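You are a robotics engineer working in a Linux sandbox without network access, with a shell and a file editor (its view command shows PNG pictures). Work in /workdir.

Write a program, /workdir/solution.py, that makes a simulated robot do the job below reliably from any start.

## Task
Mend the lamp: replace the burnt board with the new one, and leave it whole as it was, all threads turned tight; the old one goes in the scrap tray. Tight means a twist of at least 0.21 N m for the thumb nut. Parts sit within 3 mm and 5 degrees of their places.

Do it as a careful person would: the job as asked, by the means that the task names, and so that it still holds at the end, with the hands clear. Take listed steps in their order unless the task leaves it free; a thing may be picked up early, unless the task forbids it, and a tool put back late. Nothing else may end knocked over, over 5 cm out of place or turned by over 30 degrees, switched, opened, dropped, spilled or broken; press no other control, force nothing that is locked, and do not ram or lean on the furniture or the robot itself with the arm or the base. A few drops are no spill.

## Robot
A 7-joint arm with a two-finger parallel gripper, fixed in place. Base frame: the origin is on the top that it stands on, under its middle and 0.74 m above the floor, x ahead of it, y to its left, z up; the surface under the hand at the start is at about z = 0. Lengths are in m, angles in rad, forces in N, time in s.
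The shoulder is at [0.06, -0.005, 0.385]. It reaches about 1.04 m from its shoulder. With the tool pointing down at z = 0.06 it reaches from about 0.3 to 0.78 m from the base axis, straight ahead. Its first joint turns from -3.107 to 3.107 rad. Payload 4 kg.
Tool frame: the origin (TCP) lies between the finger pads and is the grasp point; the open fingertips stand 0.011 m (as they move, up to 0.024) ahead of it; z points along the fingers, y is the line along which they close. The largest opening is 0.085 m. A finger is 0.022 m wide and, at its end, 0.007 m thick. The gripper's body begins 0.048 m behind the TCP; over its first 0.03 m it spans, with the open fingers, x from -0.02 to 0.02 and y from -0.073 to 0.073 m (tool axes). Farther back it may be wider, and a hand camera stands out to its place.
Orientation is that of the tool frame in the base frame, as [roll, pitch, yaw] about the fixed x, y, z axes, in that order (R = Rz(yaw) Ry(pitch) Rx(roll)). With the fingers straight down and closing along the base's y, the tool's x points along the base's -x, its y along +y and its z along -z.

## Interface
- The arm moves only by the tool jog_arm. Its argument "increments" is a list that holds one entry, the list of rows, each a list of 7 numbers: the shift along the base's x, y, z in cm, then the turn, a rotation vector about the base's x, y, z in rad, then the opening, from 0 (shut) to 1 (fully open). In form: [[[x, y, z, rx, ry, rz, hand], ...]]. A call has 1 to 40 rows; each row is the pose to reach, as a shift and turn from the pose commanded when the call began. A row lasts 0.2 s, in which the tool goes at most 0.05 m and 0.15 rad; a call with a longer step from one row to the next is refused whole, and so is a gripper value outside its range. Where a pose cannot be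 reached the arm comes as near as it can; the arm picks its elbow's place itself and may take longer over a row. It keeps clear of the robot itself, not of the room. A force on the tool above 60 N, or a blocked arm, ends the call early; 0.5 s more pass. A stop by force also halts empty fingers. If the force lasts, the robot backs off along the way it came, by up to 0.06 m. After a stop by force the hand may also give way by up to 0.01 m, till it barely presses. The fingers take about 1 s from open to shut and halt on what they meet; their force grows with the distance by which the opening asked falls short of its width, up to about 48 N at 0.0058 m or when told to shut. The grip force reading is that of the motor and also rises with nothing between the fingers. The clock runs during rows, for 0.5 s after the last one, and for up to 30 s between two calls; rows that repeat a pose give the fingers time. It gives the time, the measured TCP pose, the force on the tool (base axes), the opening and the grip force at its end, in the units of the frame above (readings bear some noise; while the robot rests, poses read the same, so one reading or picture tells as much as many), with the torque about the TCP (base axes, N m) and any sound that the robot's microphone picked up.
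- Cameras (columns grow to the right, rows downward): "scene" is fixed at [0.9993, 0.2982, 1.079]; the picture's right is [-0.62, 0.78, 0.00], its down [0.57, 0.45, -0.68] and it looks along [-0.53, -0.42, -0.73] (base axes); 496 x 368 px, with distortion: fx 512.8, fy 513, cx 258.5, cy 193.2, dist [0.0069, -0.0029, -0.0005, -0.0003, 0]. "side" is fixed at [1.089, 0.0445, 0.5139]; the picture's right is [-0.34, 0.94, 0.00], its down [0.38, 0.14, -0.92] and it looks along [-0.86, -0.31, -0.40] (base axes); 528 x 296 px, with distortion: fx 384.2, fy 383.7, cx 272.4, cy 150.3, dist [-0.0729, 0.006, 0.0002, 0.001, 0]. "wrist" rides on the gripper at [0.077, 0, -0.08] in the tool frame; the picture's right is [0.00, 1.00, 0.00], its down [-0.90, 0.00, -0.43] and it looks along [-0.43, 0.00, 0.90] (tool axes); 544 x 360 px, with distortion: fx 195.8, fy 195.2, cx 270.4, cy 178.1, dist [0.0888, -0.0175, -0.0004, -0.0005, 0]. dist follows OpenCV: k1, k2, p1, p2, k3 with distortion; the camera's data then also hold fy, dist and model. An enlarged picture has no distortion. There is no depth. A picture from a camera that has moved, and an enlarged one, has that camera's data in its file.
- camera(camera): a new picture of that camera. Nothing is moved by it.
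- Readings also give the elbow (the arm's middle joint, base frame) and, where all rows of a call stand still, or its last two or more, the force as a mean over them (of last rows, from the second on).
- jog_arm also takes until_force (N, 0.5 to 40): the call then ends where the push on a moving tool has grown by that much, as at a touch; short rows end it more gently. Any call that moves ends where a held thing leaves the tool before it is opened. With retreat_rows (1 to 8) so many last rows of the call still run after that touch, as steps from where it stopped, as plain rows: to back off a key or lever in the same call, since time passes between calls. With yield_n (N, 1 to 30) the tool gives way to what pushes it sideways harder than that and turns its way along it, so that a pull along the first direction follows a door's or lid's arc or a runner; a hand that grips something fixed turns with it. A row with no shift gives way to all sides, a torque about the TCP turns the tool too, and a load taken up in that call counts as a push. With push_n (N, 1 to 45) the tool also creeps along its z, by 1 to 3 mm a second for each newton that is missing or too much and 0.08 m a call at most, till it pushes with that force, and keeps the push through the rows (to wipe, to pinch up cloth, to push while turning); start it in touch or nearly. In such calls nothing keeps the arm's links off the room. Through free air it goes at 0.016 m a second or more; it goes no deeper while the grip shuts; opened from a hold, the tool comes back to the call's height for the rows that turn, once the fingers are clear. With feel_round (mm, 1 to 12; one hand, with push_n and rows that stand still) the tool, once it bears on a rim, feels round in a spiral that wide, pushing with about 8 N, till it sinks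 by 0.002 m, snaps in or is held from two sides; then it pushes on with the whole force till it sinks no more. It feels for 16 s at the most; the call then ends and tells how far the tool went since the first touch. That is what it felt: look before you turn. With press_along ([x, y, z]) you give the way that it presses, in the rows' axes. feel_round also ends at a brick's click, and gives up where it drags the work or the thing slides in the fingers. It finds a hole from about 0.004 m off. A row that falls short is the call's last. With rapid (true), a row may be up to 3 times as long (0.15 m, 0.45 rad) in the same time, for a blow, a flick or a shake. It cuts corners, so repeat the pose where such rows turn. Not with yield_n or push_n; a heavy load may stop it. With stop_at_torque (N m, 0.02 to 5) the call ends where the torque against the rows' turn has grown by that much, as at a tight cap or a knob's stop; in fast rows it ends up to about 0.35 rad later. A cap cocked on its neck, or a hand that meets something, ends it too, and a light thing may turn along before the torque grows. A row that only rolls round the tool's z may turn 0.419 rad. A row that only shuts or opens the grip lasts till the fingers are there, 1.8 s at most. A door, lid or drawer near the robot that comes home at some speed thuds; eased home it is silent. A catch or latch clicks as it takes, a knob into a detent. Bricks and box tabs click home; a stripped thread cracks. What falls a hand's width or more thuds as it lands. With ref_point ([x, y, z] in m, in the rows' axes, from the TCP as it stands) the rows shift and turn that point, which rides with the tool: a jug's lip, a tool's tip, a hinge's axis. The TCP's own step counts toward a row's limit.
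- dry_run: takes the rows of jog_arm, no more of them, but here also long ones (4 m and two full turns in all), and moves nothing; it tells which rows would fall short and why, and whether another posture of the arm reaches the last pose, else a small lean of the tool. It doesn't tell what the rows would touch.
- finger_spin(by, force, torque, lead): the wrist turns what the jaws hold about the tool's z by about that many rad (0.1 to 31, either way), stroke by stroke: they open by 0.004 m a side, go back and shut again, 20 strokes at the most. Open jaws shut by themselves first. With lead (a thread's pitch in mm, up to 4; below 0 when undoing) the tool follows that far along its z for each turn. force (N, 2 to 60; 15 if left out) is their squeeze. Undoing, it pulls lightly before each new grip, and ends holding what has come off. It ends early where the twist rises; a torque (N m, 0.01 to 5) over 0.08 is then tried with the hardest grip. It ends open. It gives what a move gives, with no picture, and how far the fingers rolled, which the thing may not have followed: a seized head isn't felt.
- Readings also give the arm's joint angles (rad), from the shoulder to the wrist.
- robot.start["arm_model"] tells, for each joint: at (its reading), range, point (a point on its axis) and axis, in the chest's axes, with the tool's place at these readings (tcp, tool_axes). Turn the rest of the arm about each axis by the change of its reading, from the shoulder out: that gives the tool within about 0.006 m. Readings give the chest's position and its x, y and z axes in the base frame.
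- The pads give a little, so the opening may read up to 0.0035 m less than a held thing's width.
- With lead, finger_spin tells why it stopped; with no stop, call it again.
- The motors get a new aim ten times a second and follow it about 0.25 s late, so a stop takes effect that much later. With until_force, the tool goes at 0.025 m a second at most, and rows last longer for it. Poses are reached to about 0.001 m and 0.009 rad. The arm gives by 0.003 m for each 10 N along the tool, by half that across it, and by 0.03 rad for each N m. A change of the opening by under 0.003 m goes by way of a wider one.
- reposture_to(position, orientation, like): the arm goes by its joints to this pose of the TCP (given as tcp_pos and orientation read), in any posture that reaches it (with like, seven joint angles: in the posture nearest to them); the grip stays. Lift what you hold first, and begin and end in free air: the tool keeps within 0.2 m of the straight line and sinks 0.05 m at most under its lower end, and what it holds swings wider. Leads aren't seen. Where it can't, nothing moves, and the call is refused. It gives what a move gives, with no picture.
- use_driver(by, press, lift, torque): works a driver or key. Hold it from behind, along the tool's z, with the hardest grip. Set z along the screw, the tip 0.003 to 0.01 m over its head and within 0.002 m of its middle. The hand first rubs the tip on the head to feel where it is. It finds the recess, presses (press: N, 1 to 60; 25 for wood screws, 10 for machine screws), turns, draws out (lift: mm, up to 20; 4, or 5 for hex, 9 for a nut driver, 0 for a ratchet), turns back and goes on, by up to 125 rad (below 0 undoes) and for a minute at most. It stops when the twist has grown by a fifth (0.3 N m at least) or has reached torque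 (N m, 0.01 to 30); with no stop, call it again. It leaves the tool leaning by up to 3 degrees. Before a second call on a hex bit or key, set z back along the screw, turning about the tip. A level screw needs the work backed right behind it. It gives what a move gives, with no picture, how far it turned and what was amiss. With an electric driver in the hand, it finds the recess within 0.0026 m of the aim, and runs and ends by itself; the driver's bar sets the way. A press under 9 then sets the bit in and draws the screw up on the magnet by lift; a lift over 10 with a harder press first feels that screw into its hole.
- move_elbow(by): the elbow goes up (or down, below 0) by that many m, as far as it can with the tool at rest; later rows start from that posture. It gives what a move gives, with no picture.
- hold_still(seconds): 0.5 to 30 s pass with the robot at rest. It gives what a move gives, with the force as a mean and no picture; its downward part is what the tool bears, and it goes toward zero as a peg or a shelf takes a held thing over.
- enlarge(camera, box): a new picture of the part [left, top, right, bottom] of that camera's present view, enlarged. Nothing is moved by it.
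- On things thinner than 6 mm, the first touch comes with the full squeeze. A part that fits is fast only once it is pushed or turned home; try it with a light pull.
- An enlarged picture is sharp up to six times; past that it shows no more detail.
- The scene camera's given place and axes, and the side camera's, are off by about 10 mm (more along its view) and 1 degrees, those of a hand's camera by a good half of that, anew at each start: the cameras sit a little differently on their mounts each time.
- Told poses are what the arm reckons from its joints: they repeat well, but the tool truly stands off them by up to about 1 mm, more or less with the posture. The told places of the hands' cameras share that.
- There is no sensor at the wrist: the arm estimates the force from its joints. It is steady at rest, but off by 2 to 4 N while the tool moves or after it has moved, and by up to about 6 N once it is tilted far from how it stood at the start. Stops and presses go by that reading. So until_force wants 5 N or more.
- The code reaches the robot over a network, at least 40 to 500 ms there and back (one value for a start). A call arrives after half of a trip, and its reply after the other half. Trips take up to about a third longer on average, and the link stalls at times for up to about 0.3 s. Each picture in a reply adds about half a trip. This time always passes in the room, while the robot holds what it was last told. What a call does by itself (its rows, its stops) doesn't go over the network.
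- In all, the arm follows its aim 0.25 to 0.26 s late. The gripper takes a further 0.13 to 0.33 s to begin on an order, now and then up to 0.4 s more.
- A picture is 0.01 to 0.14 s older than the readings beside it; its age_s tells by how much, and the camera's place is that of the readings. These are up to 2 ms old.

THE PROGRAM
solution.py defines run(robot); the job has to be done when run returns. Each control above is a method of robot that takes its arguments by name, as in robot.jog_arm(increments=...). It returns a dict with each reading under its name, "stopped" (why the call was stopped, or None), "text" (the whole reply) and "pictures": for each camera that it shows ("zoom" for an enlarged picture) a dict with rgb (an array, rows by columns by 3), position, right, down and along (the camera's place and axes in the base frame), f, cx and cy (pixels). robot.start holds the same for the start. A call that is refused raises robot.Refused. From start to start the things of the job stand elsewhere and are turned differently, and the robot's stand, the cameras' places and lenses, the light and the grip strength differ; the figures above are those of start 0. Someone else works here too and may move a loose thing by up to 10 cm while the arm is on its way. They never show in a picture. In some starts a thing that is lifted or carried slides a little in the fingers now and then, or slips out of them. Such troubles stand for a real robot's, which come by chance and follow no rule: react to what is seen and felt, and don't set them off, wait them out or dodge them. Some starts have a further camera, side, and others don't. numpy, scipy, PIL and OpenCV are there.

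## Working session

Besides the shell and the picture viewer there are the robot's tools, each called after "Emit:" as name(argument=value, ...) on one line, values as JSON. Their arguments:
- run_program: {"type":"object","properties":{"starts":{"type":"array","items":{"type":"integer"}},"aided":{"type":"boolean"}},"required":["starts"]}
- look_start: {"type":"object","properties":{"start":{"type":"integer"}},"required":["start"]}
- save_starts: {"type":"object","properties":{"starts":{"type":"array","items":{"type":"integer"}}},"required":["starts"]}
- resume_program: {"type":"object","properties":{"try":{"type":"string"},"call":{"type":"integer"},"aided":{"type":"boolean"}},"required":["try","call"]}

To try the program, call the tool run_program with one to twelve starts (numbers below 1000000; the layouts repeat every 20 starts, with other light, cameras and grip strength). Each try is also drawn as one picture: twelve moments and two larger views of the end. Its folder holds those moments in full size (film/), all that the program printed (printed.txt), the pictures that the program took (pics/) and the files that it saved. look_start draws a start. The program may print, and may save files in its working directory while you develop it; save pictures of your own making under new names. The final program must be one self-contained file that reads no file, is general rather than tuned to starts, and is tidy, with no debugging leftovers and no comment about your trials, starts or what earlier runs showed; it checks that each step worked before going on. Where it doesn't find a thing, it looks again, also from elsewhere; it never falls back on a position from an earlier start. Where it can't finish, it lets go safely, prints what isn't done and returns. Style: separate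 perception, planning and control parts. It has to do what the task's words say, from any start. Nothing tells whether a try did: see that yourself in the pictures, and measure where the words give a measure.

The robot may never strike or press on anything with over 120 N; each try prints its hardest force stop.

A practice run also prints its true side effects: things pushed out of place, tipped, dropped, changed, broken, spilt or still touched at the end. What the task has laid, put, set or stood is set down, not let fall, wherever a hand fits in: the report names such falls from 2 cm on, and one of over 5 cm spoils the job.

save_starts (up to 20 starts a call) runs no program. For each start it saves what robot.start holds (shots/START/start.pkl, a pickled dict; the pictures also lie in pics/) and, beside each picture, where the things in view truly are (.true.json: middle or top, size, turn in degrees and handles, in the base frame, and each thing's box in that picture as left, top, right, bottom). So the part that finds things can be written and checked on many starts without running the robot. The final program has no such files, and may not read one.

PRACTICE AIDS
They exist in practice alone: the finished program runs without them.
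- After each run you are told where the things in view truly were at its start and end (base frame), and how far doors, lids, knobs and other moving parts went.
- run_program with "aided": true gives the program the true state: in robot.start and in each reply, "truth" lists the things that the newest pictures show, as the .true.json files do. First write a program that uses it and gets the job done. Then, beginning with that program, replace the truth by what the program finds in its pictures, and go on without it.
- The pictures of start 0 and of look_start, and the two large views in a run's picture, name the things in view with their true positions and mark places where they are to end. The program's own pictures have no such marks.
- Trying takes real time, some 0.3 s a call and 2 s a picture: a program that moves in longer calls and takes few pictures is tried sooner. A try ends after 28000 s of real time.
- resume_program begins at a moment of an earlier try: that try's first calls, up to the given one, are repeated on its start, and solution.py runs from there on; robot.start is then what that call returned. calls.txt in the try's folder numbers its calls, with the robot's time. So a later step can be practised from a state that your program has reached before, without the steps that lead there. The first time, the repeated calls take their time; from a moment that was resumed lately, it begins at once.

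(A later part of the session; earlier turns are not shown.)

```bash
cd /workdir && cat src/40_planning.py
```

```text
# ======================================================================================
# Planning: reach, grasps, goals and routes
# ======================================================================================

SHOULDER = np.array([0.06, 0.0, 0.385])
UPPER_ARM, FOREARM, HAND_LENGTH = 0.4208, 0.3143, 0.3095
TIP_GAP = 2.5 * MM
SAFE_HEIGHT = 0.38
LEANS = np.array([0, -10, 10, -20, 20, -30, 30, 38, 45, 52, 60]) * DEG

# Tilts at which an overturned thing may be let go, so that it comes to rest upright or nearer to that.
BAR_TILTS, NUT_TILTS = np.array([50]) * DEG, np.array([14, 49, 90, 109]) * DEG


def azimuth(point):
    return bearing(np.asarray(point) - SHOULDER)


def radius(point):
    return np.linalg.norm(np.asarray(point)[..., :2] - SHOULDER[:2], axis=-1)


def posture(tool):
    """The joint angles that reach a tool pose with the elbow up, or None if there are none."""
    wrist = tool[:3, 3] - HAND_LENGTH * tool[:3, 2] - SHOULDER
    span, out = np.linalg.norm(wrist), np.linalg.norm(wrist[:2])
    if not 0.243 < span < 0.722 or out < 0.15:
        return None
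    bend = np.arccos((span ** 2 - UPPER_ARM ** 2 - FOREARM ** 2) / (2 * UPPER_ARM * FOREARM))
    lift = np.arctan2(out, wrist[2]) - np.arctan2(FOREARM * np.sin(bend), UPPER_ARM + FOREARM * np.cos(bend))
    hand = (turn(Z * bearing(wrist)) @ turn(Y * (lift + bend))).T @ tool[:3, :3] @ np.diag([-1, -1, 1])
    sign = 1 if hand[0, 2] >= 0 else -1
    twist, pitch = np.arctan2(sign * hand[1, 2], sign * hand[0, 2]), sign * np.arccos(np.clip(hand[2, 2], -1, 1))
    roll = np.arctan2(hand[1, 0] - hand[0, 1], hand[0, 0] + hand[1, 1])
    if abs(pitch) > 1.9 or abs(roll) > 2.3:
        return None
    return [bearing(wrist), lift, 0.0, bend, -twist, pitch, wrap(twist - roll)]


def polar(tool):
    """A tool pose about the first joint: azimuth, radius, height, roll from outward, and tilt."""
    around = azimuth(tool[:3, 3])
    local = turn(-Z * around) @ tool[:3, :3]
    tilt = unit(np.cross(-Z, local[:, 2])) * angle_between(-Z, local[:, 2])
    return np.r_[around, radius(tool[:3, 3]), tool[2, 3], bearing(turn(-tilt) @ local[:, 0]), tilt]


def from_polar(values):
    around, out, z, roll = values[:4]
    rotation = turn(Z * around) @ turn(values[4:]) @ hand_pose((0, 0, 0), roll)[:3, :3]
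    return pose(SHOULDER * (1, 1, 0) + out * heading(around) + z * Z, rotation)


def outward(yaw, point):
    """Of a line's two directions, the one that points away from the robot."""
    return yaw if np.cos(yaw - azimuth(point)) >= 0 else wrap(yaw + np.pi)


def on_end(thing):
    """Whether it is a nut with its axis upright, either way up."""
    return thing.shape.round and abs(thing.pose[2, 2]) > 0.95


def lying(thing):
    """A frame in the thing's middle, x along it and z up as it lies, with its width and half height."""
    axes, half = thing.pose[:3, :3], thing.shape.half
    if thing.shape.round:
        frame = flat_pose(*thing.pose[:3, 3], bearing(axes[:, 0 if on_end(thing) else 2]))
        return frame, 2 * half[0], resting_height(thing.shape, axes)
    along, top = axes[:, 0], 2 if abs(axes[2, 2]) >= abs(axes[2, 1]) else 1
    up = axes[:, top] * np.sign(axes[2, top])
    return pose(thing.pose[:3, 3], np.column_stack([along, np.cross(up, along), up])), 2 * half[3 - top], half[top]


def attitude_of(thing):
    """How a thing is turned, apart from its heading and from any leaning."""
    return lying(thing)[0][:3, :3].T @ thing.pose[:3, :3]


def grasps(thing):
    """Ways to take a thing across its width, as (cost, tool pose); a plain one from above is cheapest."""
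    frame, width, drop = lying(thing)
    reach, yaws, raises = fingertip_reach(width), (0, np.pi), [0.0]
    offsets = [x for x in np.arange(-5, 6) * 0.015 if abs(x) <= max(thing.shape.half[0] - 0.019, 0)]
    if on_end(thing):
        yaws = np.arange(12) * np.pi / 6
    elif thing.shape.round:
        frame = shifted(frame, thing.pose[:3, 2] * (1, 1, 0) * (thing.shape.half[2] + NUT_NECK) / 2)
    if drop > 0.015 or not rests_on_bench(thing.shape, thing.pose) and frame[2, 2] < np.cos(3 * DEG):
        raises += [3 * MM, max(2 * drop - 0.02, min(6 * MM, 2 * drop - 7 * MM))]
    for yaw, offset, lean, higher in itertools.product(yaws, offsets, LEANS, raises):
        height = TIP_GAP + higher - drop + reach * np.cos(lean) + 0.011 * abs(np.sin(lean))
        along = offset - (reach - 6 * MM) * np.sin(lean)
        yield 12 * abs(offset) + abs(lean) + 20 * higher, frame @ hand_pose(heading(yaw) * along + height * Z, yaw, lean)


def way_out(tool):
    """The direction nearest to straight up in which open fingers leave a thing without touching it."""
    return unit(Z - tool[:3, 1] * tool[2, 1])


def push_points(thing):
    """Places along a thing's lower edges to push it at, as (point, direction, cost)."""
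    frame, width, drop = lying(thing)
    half_length = thing.shape.half[0]
    offsets = [x for x in (0, 0.02, -0.02, 0.04, -0.04) if abs(x) < half_length]
    for side in (-1, 1):
        spots = [((x, side * width / 2, -drop), Y, 8 * abs(x)) for x in offsets] + [((side * half_length, 0, -drop), X, 0.3)]
        for point, axis, cost in spots:
            yield np.maximum(apply(frame, point), (-np.inf, -np.inf, 0)), unit(-side * frame[:3, :3] @ axis * (1, 1, 0)), cost


def push_stances(point):
    """Poses of the shut hand with its fingertips just over the bench at a point, the handiest first."""
    stances, around = [], azimuth(point)
    tilts = [np.zeros(3)] + [heading(around + k * np.pi / 4) * a * DEG for k in range(8) for a in (15, 25, 35, 45, 52)]
    for tilt, swing in itertools.product(tilts, (0, 0.6, -0.6, 1.2, -1.2)):
        tool = turned(hand_pose(point, around + swing), tilt) @ pose(-fingertip_reach(0.0) * Z)
        stances.append(shifted(tool, Z * (4 * MM + np.abs(tool[2, :2]) @ (0.011, 0.008))))
    return sorted(stances, key=effort)


def effort(tool):
    """What a tool pose asks of the arm: its tilt, its roll, and how far the wrist has to go round towards the mast."""
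    wrist = tool[:3, 3] - HAND_LENGTH * tool[:3, 2]
    return 0.4 * (1 + tool[2, 2]) + abs(tool[2, 1]) + 0.1 * abs(polar(tool)[3]) + max(azimuth(wrist) - 1.6, 0)


def overhead(tool):
    """An easy pose high above the bench and clear of the mast, near a tool pose."""
    around, out = polar(tool)[:2]
    return from_polar([min(around, 1.0), np.clip(out, 0.42, 0.6), SAFE_HEIGHT, 0, 0, 0, 0])


class Planner:
    """Holds what is known of the workplace and finds room in it."""

    def __init__(self):
        self.terrain, self.lamp, self.things = Terrain(), None, []

    def solids(self, without=None):
        base = [] if self.lamp is None else [apply(self.lamp, solid) for solid in BASE_SOLIDS]
        return STAND_SOLIDS + base + [s for t in self.others(without) for s in t.solids()]

    def others(self, thing):
        return [other for other in self.things if other is not thing and not other.lost]

    def elsewhere(self, thing, centre, reach, mapped=True):
        """A test for positions round a centre and on the bench that no other thing of the same colour accounts for."""
        near_bench = ndimage.maximum_filter(self.terrain.bench, 2 * int((thing.shape.half[1] + 0.02) / Terrain.CELL) + 1)

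        def allowed(positions):
            free = np.linalg.norm(positions[:, :2] - centre[:2], axis=1) < reach
            free &= self.terrain.at(near_bench, positions) | (not mapped)
            for other in self.others(thing):
                if other.shape.tint == thing.shape.tint:
                    free &= np.linalg.norm(positions - other.pose[:3, 3], axis=1) > 0.017
            return free

        return allowed

    def lamp_solids(self, without):
        """The lamp as it stands: its base and whatever is on it."""
        base = [apply(self.lamp, solid) for solid in BASE_SOLIDS]
        return base + [s for t in self.others(without) if t.pose[2, 3] > BASE_HALF[2] for s in t.solids()]

    def could_rest(self, thing, place):
        """Whether a thing at this place would touch something and sink into nothing."""
        points = apply(place, box_points(-thing.shape.half, thing.shape.half, 0.008) if not thing.shape.round else
                       np.concatenate([thing.shape.corners, np.zeros((1, 3))]))
        bodies = [(self.lamp, solid) for solid in BASE_SOLIDS[:2]]
        for other in self.others(thing):
            bodies += [(other.pose, solid) for solid in (other.shape.solids if other.shape is TRAY else [other.shape.corners])]
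        gap = min(points[:, 2].min(), *(box_distance(apply(inverse(p), points), solid).min() for p, solid in bodies))
        to_studs = min(box_distance(apply(inverse(self.lamp), points), solid).min() for solid in BASE_SOLIDS[2:])
        return gap > -4 * MM and min(gap, to_studs) < 6 * MM

    def surface(self, without=None):
        return self.terrain.surface(self.solids(without))

    def headroom(self, surface, points):
        return (points[..., 2] - self.terrain.at(surface, points)).min(-1)

    def fits(self, tool, opening, surface, margin=1 * MM):
        """Whether the hand reaches this pose from a little above and meets nothing there."""
        return (self.headroom(surface, apply(tool, hand_points(opening))) > margin
                and posture(tool) is not None and posture(shifted(tool, 0.04 * Z)) is not None)

    def opening_for(self, tool, width, surface):
        """The widest approach opening that has room, or None."""
        openings = (min(width + play, FULL_OPENING) for play in (0.022, 0.012))
        return next((opening for opening in openings if self.fits(tool, opening, surface)), None)

    def viewpoint(self, target, yaw, away):
        """A free pose that points at the target from about that far, with the wrist bent."""
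        surface = ndimage.maximum_filter(self.surface(), 5)
        sideways = np.cross(heading(azimuth(target)), Z)
        for extra, lean in itertools.product(np.arange(9) * 0.04, np.array([0, -10, 10, -20, 20, -30, 30, 40, 50]) * DEG):
            rotation = turn(sideways * lean) @ hand_pose((0, 0, 0), yaw)[:3, :3]
            tool = pose(target - (away + extra) * rotation[:, 2], rotation)
            if self.fits(tool, FULL_OPENING, surface, 0.015) and abs(posture(tool)[5]) > 0.55:
                return tool
        raise Trouble("there is no place to look from")

    def laying(self, thing, grip, goals, surface, limit=np.inf):
        """The cheapest goal at which a thing held at grip (tool frame) can be let go, as (cost, goal)."""
        best, release = (limit, None), lying(thing)[1] + 0.012
        for cost, goal in goals:
            if cost >= best[0]:
                break
            tool = goal @ inverse(grip)
            if tool[2, 2] < -np.cos(66 * DEG):
                cost += effort(tool)
                if cost < best[0] and self.fits(tool, release, surface, -1.5 * MM):
                    best = cost, goal
        return best

    def taking(self, thing, goals, limit=np.inf):
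        """The cheapest grasp within the cost limit that also serves one of the goals.

        Returns (tool pose, opening), or None.
        """
        surface, width = self.surface(thing), lying(thing)[1]
        options = sorted(((cost + 0.5 * effort(tool), tool) for cost, tool in grasps(thing) if cost <= limit),
                         key=lambda option: option[0])
        best, best_cost = None, np.inf
        for cost, tool in options:
            opening = cost < best_cost and self.opening_for(tool, width, surface)
            if opening:
                rest, goal = self.laying(thing, inverse(tool) @ thing.pose, goals, surface, best_cost - cost)
                if goal is not None:
                    best, best_cost = (tool, opening), cost + rest
        return best

    def seat_goals(self, thing):
        """The seat, turned in each way that the part fits it; none for a part that is not upright."""
        if thing.pose[2, 2] < np.cos(30 * DEG):
            return []
        turns = np.arange(12) * np.pi / 6 if thing.shape.round else (0, np.pi)
        costs = [0.0 if thing.shape.round or thing.shape.face or not angle else 1.0 for angle in turns]
        return [(cost, turned(thing.seat, Z * angle)) for cost, angle in zip(costs, turns)]

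    def tray_goals(self, thing, tray):
        level = TRAY_FLOOR - tray.shape.half[2] + lying(thing)[2]
        goals = [(10 * np.hypot(x, y), tray.pose @ flat_pose(x, y, level, yaw) @ pose(rotation=attitude_of(thing)))
                 for x, y, yaw in itertools.product((0, -0.01, 0.01), (0, -0.008, 0.008), (0, np.pi))]
        return sorted(goals, key=lambda goal: goal[0])

    def free_spots(self, thing, count, step=0.015):
        """Places on the bench near the lamp, in easy reach and away from its edge, as (cost, upright pose)."""
        terrain, shape = self.terrain, thing.shape
        reserved = [s for t in self.things if t is not thing and t.spot is not None for s in t.solids(t.spot)]
        surface = terrain.surface(self.solids(thing) + reserved)
        room = ndimage.distance_transform_edt(terrain.bench & (surface == 0)) * terrain.CELL
        brink = ndimage.distance_transform_edt(terrain.bench | (terrain.height > 0)) * terrain.CELL
        turns = (0,) if shape.round else np.arange(-2, 4) * np.pi / 6
        spots = box_points((-0.42, -0.3, shape.half[2]), (0.42, 0.3, shape.half[2]), step)
        places = np.tile(np.eye(4), (len(turns), len(spots), 1, 1))
        places[..., :3, :3] = np.array([turn(Z * angle) for angle in turns])[:, None]
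        places[..., :3, 3] = spots
        places = self.lamp @ places.reshape(-1, 4, 4)
        outline, centres = apply_all(places, border_points(*shape.half[:2], 0.02)), places[:, :3, 3]
        space = np.minimum(terrain.at(room, outline).min(1), terrain.at(room, centres))
        home, low_things = thing.seat[:3, 3], (surface > 0) & (surface < 0.035)
        crossed = np.mean([terrain.at(low_things, outline + s * (home - centres)[:, None]) for s in (0.25, 0.5)], (0, 2))
        costs = (2 * np.linalg.norm(centres - home, axis=1) + 0.1 * np.abs(np.repeat(turns, len(spots))) + 0.5 * crossed
                 + 6 * np.maximum(0.055 - space, 0) + 30 * np.maximum(0.035 - space, 0) + 3 * np.maximum(np.abs(radius(centres) - 0.5) - 0.12, 0)
                 + 4 * np.maximum((0.12 if shape.round else 0.06) - terrain.at(brink, outline).min(1), 0))
        wide, opening = ndimage.maximum_filter(surface, 5), shape.size[1] + 0.012

        def handy(i):
            plain = hand_pose((*centres[i, :2], 0.027), outward(bearing(places[i, :3, 0]), centres[i]))
            return space[i] >= 0.025 and 0.29 < radius(centres[i]) < 0.74 and self.fits(plain, opening, wide)

        return [(costs[i], places[i]) for i in itertools.islice(filter(handy, np.argsort(costs)), count)]

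    def reserve_spots(self, things):
        """Gives each thing a parking spot of its own. Returns whether there was room for all."""
        for thing in things:
            thing.spot = None
        for thing in things:
            thing.spot = next((spot for _, spot in self.free_spots(thing, 1)), None)
        return all(thing.spot is not None for thing in things)

    def parking_goals(self, thing, attitudes=(UPRIGHT,), widely=False):
        """Poses in which to lay a thing on the bench, as (cost, pose), the cheapest first."""
        spots = self.free_spots(thing, 60 if thing.shape.round else 400, 0.035) if widely else self.free_spots(thing, 60)
        turns = np.arange(-3, 3) * np.pi / 3 if thing.shape.round else (0, np.pi)
        return [(cost, at_height(spot, resting_height(thing.shape, attitude)) @ pose(rotation=turn(Z * angle) @ attitude))
                for cost, spot in spots for angle in turns for attitude in attitudes]

    def staging_goals(self, thing):
        """Lists of goals for a thing that no grasp takes straight to its goal: upright, nearer upright, or as it lies."""
        yield self.parking_goals(thing)
        yield self.parking_goals(thing, widely=True)
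        tilts, spins = (NUT_TILTS, np.arange(4) * np.pi / 2) if thing.shape.round else (BAR_TILTS, (0, np.pi))
        for tilt in tilts[tilts < angle_between(thing.pose[:3, 2], Z) - 25 * DEG]:
            yield self.parking_goals(thing, [turn(X * tilt) @ turn(Z * spin) for spin in spins], widely=True)
        if thing.pose[2, 2] < 0.9:
            surface, goals = self.surface(thing), self.parking_goals(thing, [attitude_of(thing)], widely=True)
            handy = (goal for goal in goals if self.easy_to_right(Thing(thing.name, thing.shape, goal[1]), surface))
            yield list(itertools.islice(handy, 24))

    def easy_to_right(self, thing, surface):
        """Whether an overturned thing lies so that the hand can lean over it as righting it takes."""
        if thing.shape.round:
            return thing.pose[:3, 2] @ heading(azimuth(thing.pose[:3, 3])) > -0.1
        return not thing.on_its_face() or self.end_grasp(thing, surface) is not None

    def end_grasp(self, thing, surface):
        """A grasp at one end of a bar that leans far towards its middle, as (tool pose, opening), or None."""
        for _, tool in sorted(grasps(thing), key=lambda option: -option[0]):
            slant, along = (inverse(thing.pose) @ tool)[0, 2:]
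            if abs(along) > thing.shape.half[0] - 0.022 and -slant * np.sign(along) > np.sin(50 * DEG):
                opening = self.opening_for(tool, thing.shape.size[1], surface)
                if opening:
                    return tool, opening
        return None

    def somersault(self, thing, grip):
        """Tool poses that stand a bar, held by one end, on its other end and lower it upright onto the bench.

        The bar swivels between the pads on the way. Returns the poses and where it ends up, or None.
        """
        surface, half = self.surface(thing), thing.shape.half
        tip, opening = fingertip_reach(2 * half[1]), 2 * half[1] + 0.013
        pad = apply(inverse(grip), box_points((-0.011, 0, tip - 0.037), (0.011, 0, tip), 2 * MM))
        swivel = pad[np.argsort(box_distance(pad, thing.shape.corners * (1, 9, 1)))[:50]].mean(0)
        far = -np.sign(swivel[0])
        for _, goal in self.parking_goals(thing, widely=True):
            heel, axis = apply(goal, half * (far, 0, -1)), far * goal[:3, 1]
            steep = (turned(goal, axis * 77 * DEG, heel) @ inverse(grip))[:3, :3]
            poses = []
            for share in np.linspace(1, 0, 13):
                rotation = turn(axis * 26 * DEG * share) @ steep
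                at = apply(turned(goal, axis * 77 * DEG * (1 - share), heel), swivel) - 0.01 * share * far * goal[:3, 0]
                tool = pose(at - rotation @ apply(grip, swivel), rotation)
                tool = shifted(tool, Z * max(4 * MM - apply(tool, hand_points(2 * half[1]))[:, 2].min(), 0))
                if not self.fits(tool, opening, surface):
                    break
                poses.insert(0, tool)
            else:
                return poses, goal
        return None

    def awkwardness(self, thing, surface):
        """The cost of the handiest grasp that has room, or more if there is none."""
        options = sorted(grasps(thing), key=lambda option: option[0])
        cost = next((cost for cost, tool in options if self.opening_for(tool, lying(thing)[1], surface)), 2.0)
        return cost + abs(radius(thing.pose[:3, 3]) - 0.5)

    def nudge(self, thing):
        """A push with shut fingers that slides a thing to where it is easier to take.

        Returns the tool's poses at the start and the end and where the thing should then be, or None.
        """
        surface, others, pushes = self.surface(), self.surface(thing), []
        present, (frame, _, drop) = self.awkwardness(thing, others), lying(thing)
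        settled = flat_pose(*frame[:2, 3], drop, bearing(frame[:3, 0])) @ pose(rotation=attitude_of(thing))
        for (contact, direction, cost), travel in itertools.product(push_points(thing), (0.04, 0.07)):
            outcome = Thing(thing.name, thing.shape, shifted(settled, travel * direction))
            swept = np.concatenate([apply(shifted(thing.pose, share * travel * direction), thing.shape.body) for share in (0.5, 1)])
            if self.headroom(others, swept) > -4 * MM and self.terrain.at(self.terrain.bench, swept).mean() > 0.8:
                gain = present - self.awkwardness(outcome, others)
                if gain > 0.02:
                    pushes.append((cost - gain, contact, direction, travel, outcome.pose))
        for _, contact, direction, travel, outcome in sorted(pushes, key=lambda push: push[0]):
            for stance, gap in itertools.product(push_stances(contact), np.arange(2, 8) * 0.008):
                start = shifted(stance, -gap * direction)
                end = shifted(stance, (travel - 0.01) * direction)
                if self.fits(start, 0.0, surface) and self.fits(end, 0.0, others):
                    return start, end, outcome
        return None

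    def route(self, start, end, body, carried=None):
        """Waypoints round the first joint that keep the body's points (tool frame) over everything.

        A carried thing is kept low and over the bench.
        """
        surface = ndimage.maximum_filter(self.surface(carried), 7)
        first, last = polar(start), polar(end)
        count = 3 + int(distance(start, end) / 0.012 + np.abs(last - first)[3:].sum() / 0.1)
        shares, stride = np.linspace(0, 1, count)[:, None], 2 if carried else 3
        options = []
        for bulge in np.array([0, 1, -1, 2, -2, 3.5, -3.5]) * min(0.04, distance(start, end) / 5):
            steps = first + shares * (last - first)
            steps[:, 1] += bulge * np.sin(np.pi * shares[:, 0])
            if carried:
                steps[:, 2] = min(first[2], last[2])
            points = apply_all(np.array([from_polar(step) for step in steps]), body)
            needed = steps[:, 2] + (0.012 if carried else 0.014) - self.headroom(surface, points)
            steps[:, 2] = np.maximum(steps[:, 2], ndimage.maximum_filter1d(np.minimum(needed, SAFE_HEIGHT), 2 * stride + 1))
            poses = [from_polar(step) for step in steps]
            cost = steps[:, 2].max() + steps[:, 2].mean() + 0.3 * abs(bulge) + np.mean([posture(p) is None for p in poses])
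            cost += 3 * np.mean(needed > SAFE_HEIGHT)
            if carried:
                cost += 1 - self.terrain.at(self.terrain.bench, np.array(poses)[:, :3, 3]).mean()
            options.append((cost, poses))
        poses = min(options, key=lambda option: option[0])[1]
        return poses[:-1:stride] + poses[-1:]
```

```bash
cd /workdir && cat src/30_recognise.py src/50_control.py src/95_dev.py src/96_dev_scen.py
```

```text
# ======================================================================================
# Perception: telling where a thing is
# ======================================================================================

WRIST_MOUNT = pose((0.077, 0, -0.08), turn(-Y * 0.446) @ turn(Z * np.pi / 2))
UPRIGHT, ON_RIM, ON_SIDE, UPSIDE_DOWN = (turn(X * angle * DEG) for angle in (0, 49, 90, 180))

# How far a fit may shift and turn a thing: level on the bench, lying anyhow, and between the fingers.
LEVEL = np.array([8 * MM, 8 * MM, 0.1 * MM, 0.05 * DEG, 0.05 * DEG, 5 * DEG])
FREE = np.array([4 * MM, 4 * MM, 3 * MM, 3 * DEG, 3 * DEG, 3 * DEG])
GRIPPED = np.array([4 * MM, 0.3 * MM, 3 * MM, 0.2 * DEG, 4 * DEG, 0.3 * DEG])

Sighting = collections.namedtuple("Sighting", "pose quality")
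SURE, LIKELY = 0.6, 0.45


def examine(shape, guess, views, spread, axes=None, apart=False):
    """Fits a guess to the edges and rates the outcome by edges and colour, from 0 to 1."""
    axes = turn(Z * bearing(guess[:3, 0])) if axes is None else axes
    place, support = fit_pose(shape, guess, views, spread, axes)
    colour = likeness(shape, place[None], views, apart)[0]
    return Sighting(place, support * float(ramp(colour, 0.1, 0.6)))


def rests_on_bench(shape, place):
    return abs(place[2, 3] - resting_height(shape, place[:3, :3])) < 1 * MM and (
        shape.round or np.abs(place[2, :3]).max() > np.cos(1 * DEG))


def confirm(shape, expected, views, level):
    """Looks for a thing just where it is expected; level says that its height and tilt should be as expected."""
    sighting = examine(shape, expected, views, LEVEL if level else FREE / 2)
    if sighting.quality < 0.75:
        other = examine(shape, expected, views, FREE)
        sighting = other if other.quality > sighting.quality + 0.15 else sighting
    return sighting


def attitudes(shape):
    """The ways in which a thing can lie on the bench and be told apart."""
    if shape is TRAY:
        return [UPRIGHT]
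    if shape.round:
        return [UPRIGHT, ON_SIDE, UPSIDE_DOWN, ON_RIM]
    return [UPRIGHT, ON_SIDE] if shape.reversible else [UPRIGHT, ON_SIDE, UPSIDE_DOWN]


def find_flat(shape, views, allowed):
    """Sightings of a thing that lies on the bench where allowed(positions) holds."""
    return [examine(shape, place, views, LEVEL, apart=shape.round)
            for attitude in attitudes(shape) for place, _ in search(shape, views, None, attitude, allowed, 2)]


def find_propped(shape, views, allowed):
    """Sightings of a thing that leans on something or lies on it."""
    sightings = []
    for attitude, level in itertools.product(attitudes(shape), (0.018, 0.04, 0.068, 0.095, 0.12)):
        for place, _ in search(shape, views, level, attitude, allowed, 1):
            place, score = polish(shape, place, views, [0.008, 0.008, 0.012, 0.25, 0.25, 0.1], rounds=10)
            if score > 0.25:
                place = examine(shape, place, views, 2 * FREE).pose
                place, quality = examine(shape, place, views, FREE, apart=shape.round)
                sightings.append(Sighting(place, 0.92 * quality))
    return sightings


def find_in_hand(shape, expected, view, tool):
    """Looks for a held thing, which may have slid along the pads or swung between them."""
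    axes, spread = tool[:3, :3], GRIPPED * (1, 1, 0.6, 1, 0.1, 1) if shape.round else GRIPPED
    sighting = examine(shape, expected, [view], spread, axes)
    if sighting.quality < 0.7:
        other = examine(shape, polish(shape, expected, [view], 3 * GRIPPED, axes)[0], [view], spread, axes)
        sighting = other if other.quality > sighting.quality + 0.1 else sighting
    return sighting


class Cameras:
    """Takes pictures, with the wrist camera's calibration applied and the fingers masked out."""

    def __init__(self, robot):
        self.robot, self.mount_error, self.tone = robot, np.eye(4), None
        self.fixed = [name for name in robot.start["pictures"] if name != "wrist"]

    def wrist_view(self, picture, opening):
        view = View(picture, self.tone)
        view.pose = view.told @ self.mount_error
        return view.without([apply(view.told @ inverse(WRIST_MOUNT), solid) for solid in finger_solids(opening)])

    def wrist(self, opening):
        self.latest = self.wrist_view(self.robot.camera(camera="wrist")["pictures"]["wrist"], opening)
        return self.latest

    def close_up(self, points, opening):
        """An enlarged wrist picture round some points, from where the latest one was taken."""
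        height, width = self.latest.open.shape
        pixels = self.latest.project(points)
        middle, half = pixels.mean(0), max(np.ptp(pixels, axis=0).max() * 0.6 + 20, 55) * np.array([1.4, 1])
        low = np.clip(middle - half, 0, np.maximum((width, height) - 2 * half, 0))
        box = [int(v) for v in np.r_[low, np.minimum(low + 2 * half, (width, height))]]
        return self.wrist_view(self.robot.enlarge(camera="wrist", box=box)["pictures"]["zoom"], opening)

    def room(self):
        return [View(self.robot.camera(camera=name)["pictures"][name]) for name in self.fixed]


# ======================================================================================
# Control
# ======================================================================================

class Arm:
    """Moves the arm through poses and keeps its latest readings."""

    ROW_TIME, MOST_ROWS = 0.2, 38

    def __init__(self, robot):
        self.robot = robot
        self.read(robot.start)
        self.opening = min(self.width, FULL_OPENING)

    def read(self, reply):
        self.tool = pose(reply["tcp_pos"], Rotation.from_euler("xyz", reply["orientation"]).as_matrix())
        self.width, self.joints = reply["gripper_width"], np.array(reply["joint angles"])
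        self.force, self.moment = np.array(reply["force"]), np.array(reply["moment"])
        return reply["stopped"]

    def jog(self, twists, **options):
        """Runs rows of (shift, turn) from the commanded pose. Returns whether a stop asked for came."""
        rows = [[*(100 * float(v) for v in t[:3]), *(float(v) for v in t[3:]), float(self.opening / FULL_OPENING)] for t in twists]
        try:
            stopped = self.read(self.robot.jog_arm(increments=[rows], **options))
        except self.robot.Refused as refusal:
            raise Trouble(f"a move was refused: {refusal}")
        if stopped and "left the tool" in stopped:
            raise Trouble("the thing slipped out of the fingers")
        if stopped and not options:
            raise Trouble(f"the arm was stopped: {stopped}")
        return bool(stopped)

    def follow(self, poses, speed=0.15, **options):
        """Goes through the poses in straight steps; the last row is repeated so that the arm is at rest."""
        steps, previous = [], self.tool
        for goal in poses:
            shift, swing = goal[:3, 3] - previous[:3, 3], turn_between(previous, goal)
            count = int(max(np.linalg.norm(shift) / (speed * self.ROW_TIME), np.linalg.norm(swing) / 0.125)) + 1
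            steps += [moved(previous, np.r_[shift, swing] * (k + 1) / count, np.eye(3)) for k in range(count)]
            previous = goal
        while steps:
            twists = [np.r_[step[:3, 3] - self.tool[:3, 3], turn_between(self.tool, step)] for step in steps[:self.MOST_ROWS]]
            count = next((k for k, twist in enumerate(twists) if k and np.linalg.norm(twist[3:]) > 2.8), len(twists))
            if np.linalg.norm(twists[0][:3]) > 0.048 or np.linalg.norm(twists[0][3:]) > 0.148:
                raise Trouble("the arm fell short of its path")
            if self.jog(twists[:count] + [twists[count - 1]], **options):
                return True
            steps = steps[count:]
        return False

    def error(self, goal):
        """How far the tool is off a pose, as the shift of a point a bar's half length from the TCP."""
        return distance(self.tool, goal) + 0.08 * np.linalg.norm(turn_between(self.tool, goal))

    def settle(self, goal, tolerance=0.4 * MM):
        for _ in range(3):
            if self.error(goal) > tolerance:
                self.follow([goal], 0.08)
        if self.error(goal) > 5 * MM:
            raise Trouble("the arm does not reach its aim")

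    def shift(self, vector, speed=0.08, **options):
        return self.follow([shifted(self.tool, vector)], speed, **options)

    def feel(self, vector, force=6.0):
        """Moves slowly till the tool meets something. Returns whether it did."""
        return self.shift(vector, 0.02, until_force=force)

    def set_opening(self, opening):
        if abs(opening - self.opening) > 1e-4:
            self.opening = opening
            self.jog([np.zeros(6)] * 2)

    def clamped(self):
        """Whether the fingers have shut on something."""
        return self.opening == 0 and self.width > 0.008

    def roll(self, angle, rise=0.0, step=0.3, **options):
        """Turns about the upright through the TCP, anticlockwise from above."""
        count = int(abs(angle) / step) + 1
        return self.jog([np.r_[0, 0, rise, 0, 0, angle] * (k + 1) / count for k in range(count)], **options)

    def strain(self, angle):
        """Turns a little about the upright and stays there. Returns the moment about it."""
        self.jog([np.r_[0, 0, 0, 0, 0, angle]] * 3)
        return self.moment[2]

    def feel_round(self, width):
        """Spirals the held part on what it bears on till it sinks."""
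        self.jog([np.zeros(6)] * 3, push_n=10, feel_round=width / MM, press_along=[0, 0, -1])

    def reposture(self, goal):
        angles = Rotation.from_matrix(goal[:3, :3]).as_euler("xyz")
        try:
            self.read(self.robot.reposture_to(position=goal[:3, 3].tolist(), orientation=angles.tolist(),
                                              like=[float(q) for q in posture(goal)]))
        except self.robot.Refused as refusal:
            raise Trouble(f"the arm cannot change its posture: {refusal}")

    def askew(self):
        """Turning the hand swings the elbow aside; this tells whether it has strayed by more than that."""
        return abs(self.joints[2] + 0.45 * polar(self.tool)[3]) > 0.8 or abs(self.joints[4]) > 1.7




import pickle, time, traceback, os
np.set_printoptions(precision=4, suppress=True, linewidth=200)
_CFG = dict(drop=0.0, scenario=None)
#CFG
_S = dict(n=0, t=0.0, truth=None, log=[], job=None, seen={}, armed=None)
def _d(p):
    return 'None' if p is None else '(%.1f %.1f %.1f y%.1f t%.1f)' % (*(p[:3, 3] * 1000), bearing(p[:3, 0]) / DEG, angle_between(p[:3, 2], Z) / DEG)
_print = print
_LOG = []
def _say(*a):
    _LOG.append('[%d %.0fs] ' % (_S['n'], _S['t']) + ' '.join(map(str, a)))
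def print(*a):
    _say('PRINT', *a); _S.setdefault('said', []).append(' '.join(map(str, a))[:110])
class _Proxy:
    def __init__(s, r):
        s._r = r; s.start = r.start; s.Refused = r.Refused
        s.rng = np.random.default_rng(int(r.start['pictures']['wrist']['rgb'].sum()) % 100000 + _CFG.get('seed', 0))
        _S['rng'] = s.rng
    def __getattr__(s, name):
        f = getattr(s._r, name)
        def call(**k):
            man = _S['job'].man
            if name == 'jog_arm' and man.held and _S['armed'] is not None and not ({'push_n'} & set(k)):
                rows = k['increments'][0]
                if _S['armed'] < len(rows):
                    i = _S['armed']; _S['armed'] = None
                    rows = [list(r) for r in (rows + rows[-1:] * 5)[:min(i + 5, 40)]]
                    for r in rows[i:]: r[6] = min((man.arm.width + 0.02) / FULL_OPENING, 1.0)
                    _S['n'] += 2; f(increments=[rows]); r = f(increments=[[[0] * 7] * 2])
                    r = dict(r, stopped='the held thing left the tool (injected)'); _say('INJECTED DROP', man.held.name, r['tcp_pos'])
                    return r
                _S['armed'] -= len(rows)
            _S['n'] += 1
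            r = f(**k); _S['t'] = r.get('t', _S['t'])
            if r.get('truth'): _S['truth'] = r['truth']
            extra = [l[:160] for l in r['text'].split('\n') if any(w in l for w in ('sound', 'heard', 'out of reach', 'fell short', 'microphone'))]
            if r.get('stopped') or extra: _say('   ', name, {a: b for a, b in k.items() if a != 'increments'}, (r.get('stopped') or '')[:60], extra, 'z%.1f' % (r['tcp_pos'][2] * 1000), 'F', r['force'], 'Mz', r['moment'][2], 'w', r['gripper_width'])
            return r
        return call
def _true(shape, p):
    names = {NEW_BOARD: 'board', BURNT_BOARD: 'burnt board', REFLECTOR: 'reflector', WINDOW: 'lamp window', SHIELD: 'amber shield', NUT: 'thumb nut', TRAY: '-'}
    c = [t for t in _S['truth'] or [] if t['name'] == names[shape]]
    if not c or p is None: return ''
    t = min(c, key=lambda t: np.linalg.norm(t['centre'] - p[:3, 3]))
    return 'err %s yaw %.1f true tilt %s' % (np.round((p[:3, 3] - t['centre']) * 1000, 1), (bearing(p[:3, 0]) / DEG - t['yaw'] + 90) % 180 - 90, t.get('tilt'))
def _name(shape): return [k for k, v in globals().items() if v is shape][0]
def _wrapf(name):
    f = globals()[name]
    def g(shape, *a, **k):
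        r = f(shape, *a, **k)
        _say('  ', name, _name(shape), _d(r.pose), 'q%.2f' % r.quality, _true(shape, r.pose), 'from ' + _d(a[0]))
        _S['log'].append((_S['n'], name, _name(shape), a[0], r.pose, r.quality, _S['job'].man.arm.width, _S['truth']))
        return r
    globals()[name] = g
_wrapf('find_in_hand')
_cf = Scout.confirm
def _confirm(self, thing, view):
    g = thing.pose; r = _cf(self, thing, view)
    _say('   confirm', _name(thing.shape), _d(r.pose), 'q%.2f' % r.quality, len(view), _true(thing.shape, r.pose), 'from ' + _d(g) if distance(g, r.pose) > 0.004 else '')
    _S['log'].append((_S['n'], 'confirm', _name(thing.shape), g, r.pose, r.quality, self.arm.width, _S['truth']))
    return r
Scout.confirm = _confirm
def _wrapm(cls, name, after=None, quiet=False):
    f = getattr(cls, name)
    def g(self, *a, **k):
        if not quiet: _say(name, *[x.name if isinstance(x, Thing) else _d(x) if isinstance(x, np.ndarray) and x.shape == (4, 4) else x.round(3) if isinstance(x, np.ndarray) else round(x, 3) if isinstance(x, float) else '' for x in a], k or '', 'q', _S['job'].man.arm.joints.round(1))
        r = f(self, *a, **k)
        if after: _say('   ->', after(self, r, *a))
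        return r
    setattr(cls, name, g)
def _sight(s, r, thing, views, allowed):
    _S['log'].append((_S['n'], 'sightings', _name(thing.shape), dict(views=len(views), found=[tuple(x) for x in r], things=[(x.name, x.pose, x.lost) for x in s.plan.things], name=thing.name), r[0].pose if r else None, r[0].quality if r else 0, 0.085, _S['truth']))
    return ['%s q%.2f' % (_d(x.pose), x.quality) for x in r[:3]], _true(thing.shape, r[0].pose if r else np.eye(4))
def _arm_drop(s, r, *a):
    if _S['rng'].random() < _CFG['drop']: _S['armed'] = int(_S['rng'].integers(0, 22))
    return 'armed %s' % _S['armed']
for _n in ('hunt', 'study'): _wrapm(Scout, _n)
_wrapm(Scout, 'sightings', _sight, True)
for _n in ('insert', 'recover', 'nudge', 'unscrew', 'tighten', 'run_down', 'turn_over'): _wrapm(Workman, _n)
_wrapm(Workman, 'take', _arm_drop)
_wrapm(Workman, 'let_go', lambda s, r, p: (_S.update(armed=None), 'let go at ' + _d(p), 'tool ' + _d(s.arm.tool))[1:], True)
_wrapm(Workman, 'strain', lambda s, r, n, w: 'strain %.2f of %.2f' % (r, w), True)
_wrapm(Arm, 'reposture')
_wrapm(Workman, 'check_grip', lambda s, r: 'grip x%.1f y%.1f z%.1f pitch %.1f w%.4f' % (*(s.grip[:3, 3] * 1000), np.degrees(np.arctan2(s.grip[0, 2], -s.grip[2, 2])), s.arm.width), True)
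_wrapm(LampJob, 'survey_lamp', lambda s, r, h: r and (_d(r[0]), round(r[2], 2)), True)
_wrapm(LampJob, 'find_lamp', lambda s, r: (_d(s.plan.lamp), _true(SHIELD, s.covers[0].pose), (s.man.cameras.mount_error[:3, 3] * 1000).round(1), (Rotation.from_matrix(s.man.cameras.mount_error[:3, :3]).as_rotvec() / DEG).round(2), s.man.cameras.tone))
_wrapm(LampJob, 'make_room', lambda s, r: [(t.name[:8], _d(inverse(s.plan.lamp) @ (t.pose if t.spot is None else t.spot))) for t in s.plan.things if t is not s.burnt])
_init = LampJob.__init__
def _init2(self, robot): _init(self, robot); _S['job'] = self
LampJob.__init__ = _init2
def _dump():
    j = _S['job']; t = j.plan.terrain
    pickle.dump(dict(log=_S['log'], err=j.man.cameras.mount_error, tone=j.man.cameras.tone, lamp=j.plan.lamp, height=t.height.astype(np.float16), bench=t.bench, things=[(x.name, x.pose, x.seat, x.spot) for x in j.plan.things]), open('state.pkl', 'wb'))
_run = run
def run(robot):
    t0 = time.time()
    try: (globals()[_CFG['scenario']] if _CFG['scenario'] else _run)(_Proxy(robot))
    except Exception: _say(traceback.format_exc()); _print(traceback.format_exc()[-250:])
    _dump(); _say('end; real %.0f s' % (time.time() - t0)); open('log.txt', 'w').write('\n'.join(_LOG) + '\n'); _print(len(_S.get('said', [])), 'lines; last:', ' | '.join(_S.get('said', [])[-1:]))


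def _begin(robot):
    job=LampJob(robot); job.find_lamp(); job.find_the_rest(); job.make_room(); return job,job.man,job.plan
def _nuts(robot):
    job,man,plan=_begin(robot); a,b=job.nuts
    job.take_off(a); job.screw_on(a); job.fasten(b); job.fasten(a); job.fasten(b); job.inspect(); job.withdraw()
def _put(job,thing,atts):
    man,plan=job.man,job.plan
    man.locate(thing); goals=plan.parking_goals(thing,atts,True); man.take(thing,*plan.taking(thing,goals)); man.lay(goals); thing.lost=True
def _upright(job,thing):
    job.man.bring(thing,lambda:job.plan.parking_goals(thing),lambda:thing.pose[2,2]>.99 and thing.pose[2,3]<.02)
def _nutflip(robot):
    job,man,plan=_begin(robot); a,b=job.nuts
    job.take_off(a); side=[ON_SIDE @ turn(Z * spin) for spin in np.arange(4) * np.pi / 2]
    _put(job,a,side); _put(job,a,[turn(X*135*DEG)@turn(Z*k*np.pi/2) for k in range(4)]); job.fit(a); job.withdraw()
def _barflip(robot):
    job,man,plan=_begin(robot); b=job.new
    for t in plan.things: t.spot=None
    for k in range(2):
        man.locate(b); b.pose=b.pose@pose(rotation=UPSIDE_DOWN) if b.pose[2,2]>0 else b.pose
        if k==0:
            real=man.confirm; fake=pose(rotation=UPSIDE_DOWN)
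            def conf(thing,view):
                thing.pose=thing.pose@fake; r=real(thing,view); thing.pose=thing.pose@fake; return Sighting(r.pose@fake,r.quality)
            man.confirm=conf; man.check_grip=lambda:True
            g=plan.end_grasp(b,plan.surface(b))
            if not g: man.advance(b,[],0.4); man.locate(b); g=plan.end_grasp(b,plan.surface(b))
            man.turn_over(b,*g); del man.confirm, man.check_grip
        else: _upright(job,b)
    job.withdraw()
def _far(robot):
    job,man,plan=_begin(robot); b=job.new
    man.bring(b,lambda:plan.parking_goals(b),lambda:b.handled and .33<radius(b.pose[:3,3])<.68); job.withdraw()
```

```bash
cd /workdir && cat src/25_colour.py
```

```text
# ======================================================================================
# Perception: colours, searching and the lie of the bench
# ======================================================================================

def ramp(value, zero, one):
    return np.clip((value - zero) / (one - zero), 0, 1)


def log_colours(rgb):
    """Redness and blueness against green, and lightness, all as logarithms."""
    smooth = cv2.GaussianBlur(rgb, (0, 0), 0.8) + 4
    return np.log(smooth[..., 0] / smooth[..., 1]), np.log(smooth[..., 2] / smooth[..., 1]), np.log(smooth.mean(2))


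def bench_tone(rgb):
    """The bench's log colour: the bluest of the common greys in a wide picture."""
    red, blue, light = log_colours(rgb)
    lit = light > np.log(45)
    counts, reds, blues = np.histogram2d(red[lit], blue[lit], bins=40, range=[[-0.28, 0.12], [-0.18, 0.22]])
    counts = ndimage.gaussian_filter(counts, 1.5, mode="constant")
    peaks = np.argwhere((counts == ndimage.maximum_filter(counts, 5)) & (counts >= 0.15 * counts.max()))
    i, j = max(peaks, key=lambda peak: peak[1] - peak[0])
    near = lit & (np.hypot(red - reds[i] - 0.005, blue - blues[j] - 0.005) < 0.04)
    return np.array([np.median(c[near]) for c in (red, blue, light)]) if near.any() else np.array([0, 0, np.log(128)])


def colour_classes(rgb, tone):
    """How much each pixel belongs to each class of colour, judged against the bench's tone."""
    red, blue, light = (channel - float(level) for channel, level in zip(log_colours(rgb), tone))
    glare = ramp(light, 0.3, 0.45) * ramp(red - blue, 0.06, 0.12)
    grey = ramp(red - blue, 0.07, 0.13) * ramp(red, 0.32, 0.22) * ramp(blue, -0.45, -0.33)
    green = ramp(red, 0.09, 0.03) * ramp(blue, -0.11, -0.19)
    return {
        "bench": ramp(np.abs(red - blue), 0.115, 0.075) * ramp(np.abs(red + blue), 0.13, 0.08) * ramp(light, -1.1, -0.8),
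        "floor": ramp(red, 0.13, 0.08) * ramp(blue, -0.2, -0.26) * ramp(light, -1.1, -0.8),
        "amber": np.maximum(ramp(red, 0.45, 0.7) * ramp(blue, -0.45, -0.75), 0.3 * glare),
        "copper": ramp(red, 0.17, 0.3) * ramp(blue, -0.16, -0.3) * ramp(blue, -1.4, -1.0) * ramp(red + blue, 0.75, 0.5),
        "red": ramp(red, 0.45, 0.7) * ramp(blue, -0.5, -0.3),
        "blue": ramp(blue - red, 0.15, 0.3),
        "metal": np.maximum(grey * ramp(light, -1.6, -1.2), glare),
        "black": np.maximum(grey * ramp(light, -0.2, -0.45), ramp(light, -0.8, -1.1) * ramp(np.abs(red), 0.45, 0.3)),
        "circuit": np.maximum(green, 0.8 * glare),
        "scorched": np.maximum(ramp(red - blue, 0.2, 0.35) * (1 - green), np.maximum(ramp(light, -0.8, -1.1), 0.6 * glare)),
    }


def likeness(shape, places, views, apart=True):
    """How well each of these poses (n x 4 x 4) of a shape explains the views' colours, up to 1.

    With apart, the colour must also end where the shape does.
    """
    def mean(view, name, points):
        pixels = view.project(points)
        seen = sample(view.open, pixels)
        return (sample(view.classes[name], pixels) * seen).sum(1) / (seen.sum(1) + 1e-6), seen.mean(1)

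    tinted, middle = apply_all(places, shape.tinted), apply_all(places, shape.middle)
    fringe = places[:, None, :3, 3] + shape.fringe if shape.round else apply_all(places, shape.fringe)
    total, weight = 0.0, 0.0
    for view in views:
        inside, seen = mean(view, shape.tint, tinted)
        if shape.face:
            shows_face = ((view.pose[:3, 3] - places[:, :3, 3]) * places[:, :3, 2]).sum(1) > 0.03
            top = np.where(shows_face, mean(view, shape.face, middle)[0], mean(view, shape.tint, middle)[0])
            inside = np.sqrt(inside * top)
        if apart:
            inside = inside * (1 - mean(view, shape.tint, fringe)[0]) * (0.8 + 0.2 * mean(view, "bench", fringe)[0])
        total, weight = total + seen ** 2 * inside, weight + seen ** 2
    return total / np.maximum(weight, 0.7 if apart else 0.15)


def resting_height(shape, attitude):
    return -(shape.corners @ attitude[2]).min()


def hunches(shape, views, attitude, level, count=6000):
    """Poses at a given attitude and height that each lay one tinted point on a pixel of that tint."""
    random, found = np.random.default_rng(1), []
    for view in views:
        pixels = np.argwhere(view.classes[shape.tint] * view.open > 0.6)[:, ::-1]
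        if len(pixels):
            places = np.tile(np.eye(4), (count, 1, 1))
            places[:, :3, :3] = Rotation.from_rotvec(np.outer(random.uniform(-np.pi, np.pi, count), Z)).as_matrix() @ attitude
            anchors = np.einsum("nij,nj->ni", places[:, :3, :3], random.choice(shape.tinted, count))
            places[:, :3, 3] = view.on_level(random.choice(pixels, count), level + anchors[:, 2]) - anchors
            places[:, 2, 3] = level
            found.append(places)
    return np.concatenate(found) if found else np.zeros((0, 4, 4))


def polish(shape, place, views, spread, axes=np.eye(3), rounds=7):
    """Climbs to the likeliest pose nearby; spread is per shift along and turn about the axes."""
    random, centre, spread = np.random.default_rng(2), np.zeros(6), np.asarray(spread, float)
    for _ in range(rounds):
        twists = centre + random.normal(size=(200, 6)) * spread
        elite = twists[np.argsort(-likeness(shape, moved_all(place, twists, axes), views))[:20]]
        centre, spread = elite.mean(0), 0.8 * elite.std(0) + 0.2 * spread
    place = moved(place, centre, axes)
    return place, float(likeness(shape, place[None], views)[0])


def search(shape, views, level=None, attitude=np.eye(3), allowed=None, count=3):
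    """The likeliest few places of a shape that lies level, as (pose, likeness), the best first."""
    level = resting_height(shape, attitude) if level is None else level
    places = hunches(shape, views, attitude, level)
    places = places[np.linalg.norm(places[:, :2, 3], axis=1) < 1.2]
    places = places[allowed(places[:, :3, 3])] if allowed else places
    scores = likeness(shape, places, views) if len(places) else np.zeros(0)
    found = []
    while len(found) < count and len(scores) and scores.max() > 0.1:
        best = places[scores.argmax()]
        found.append(polish(shape, best, views, [6 * MM, 6 * MM, 0, 0, 0, 6 * DEG]))
        scores[np.linalg.norm(places[:, :3, 3] - best[:3, 3], axis=1) < 0.6 * shape.size[0] + 0.01] = 0
    return sorted(found, key=lambda item: -item[1])


class Terrain:
    """Heights over the bench. Whatever a ray crosses on its way to the bench or the floor is free."""

    CELL, CORNER, CELLS, TALL = 5 * MM, np.array([-0.5, -1.0]), 400, 0.29

    def __init__(self):
        steps = np.arange(self.CELLS) * self.CELL
        self.points = np.stack(np.meshgrid(steps + self.CORNER[0], steps + self.CORNER[1], [0.0], indexing="ij"), -1)[:, :, 0]
        self.height = np.full((self.CELLS,) * 2, self.TALL, np.float32)
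        self.bench = np.zeros(self.height.shape, bool)

    def at(self, grid, points):
        cells = np.clip(np.rint((points[..., :2] - self.CORNER) / self.CELL).astype(int), 0, self.CELLS - 1)
        return grid[cells[..., 0], cells[..., 1]]

    def footprint(self, corners, margin=0.0):
        mask = np.zeros(self.height.shape, np.uint8)
        outline = cv2.convexHull(np.rint((corners[:, 1::-1] - self.CORNER[::-1]) / self.CELL * 8).astype(np.int32))
        cv2.fillConvexPoly(mask, outline, 1, shift=3)
        if margin:
            cv2.polylines(mask, [outline], True, 1, int(round(2 * margin / self.CELL)), shift=3)
        return mask > 0

    def carve(self, view):
        def solid_area(name):
            mask = (cv2.GaussianBlur(view.classes[name], (0, 0), 1.5) > 0.5).astype(np.uint8)
            mask = cv2.morphologyEx(mask, cv2.MORPH_CLOSE, np.ones((5, 5), np.uint8))
            return cv2.morphologyEx(mask, cv2.MORPH_OPEN, np.ones((7, 7), np.uint8))

        bench, floor = solid_area("bench"), solid_area("floor")
        ground = cv2.morphologyEx(bench | floor, cv2.MORPH_CLOSE, np.ones((5, 5), np.uint8))
        ground, bench = (cv2.erode(mask * view.open, np.ones((3, 3), np.uint8)) for mask in (ground, bench))
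        eye = view.pose[:3, 3]
        sideways = np.linalg.norm(self.points[..., :2] - eye[:2], axis=2)
        for level in np.arange(0, min(self.TALL, eye[2] - 0.05), 0.01):
            cells = np.nonzero((self.height > level) & (sideways < 1.3 * (eye[2] - level)))
            free = sample(ground, view.project(self.points[cells] + level * Z)) > 0.99
            self.height[cells[0][free], cells[1][free]] = level
        cells = np.nonzero(sideways < 1.3 * eye[2])
        self.bench[cells] |= sample(bench, view.project(self.points[cells])) > 0.99

    def explain(self, corners):
        """Takes a known thing out of the heights: its model stands in for it."""
        under = self.footprint(corners)
        beside = self.footprint(corners, 0.02) & (self.height < corners[:, 2].max() + 0.03)
        self.height[under | beside] = 0
        self.bench |= under | beside

    def block(self, corners, height):
        """Enters something that was felt but not seen."""
        under = self.footprint(corners)
        self.height[under] = np.maximum(self.height[under], height)

    def surface(self, solids):
        """The heights, widened by a cell, with these known solids on them."""
        grid = ndimage.maximum_filter(self.height, 3)
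        for corners in solids:
            under = self.footprint(corners)
            grid[under] = np.maximum(grid[under], corners[:, 2].max())
        return grid
```

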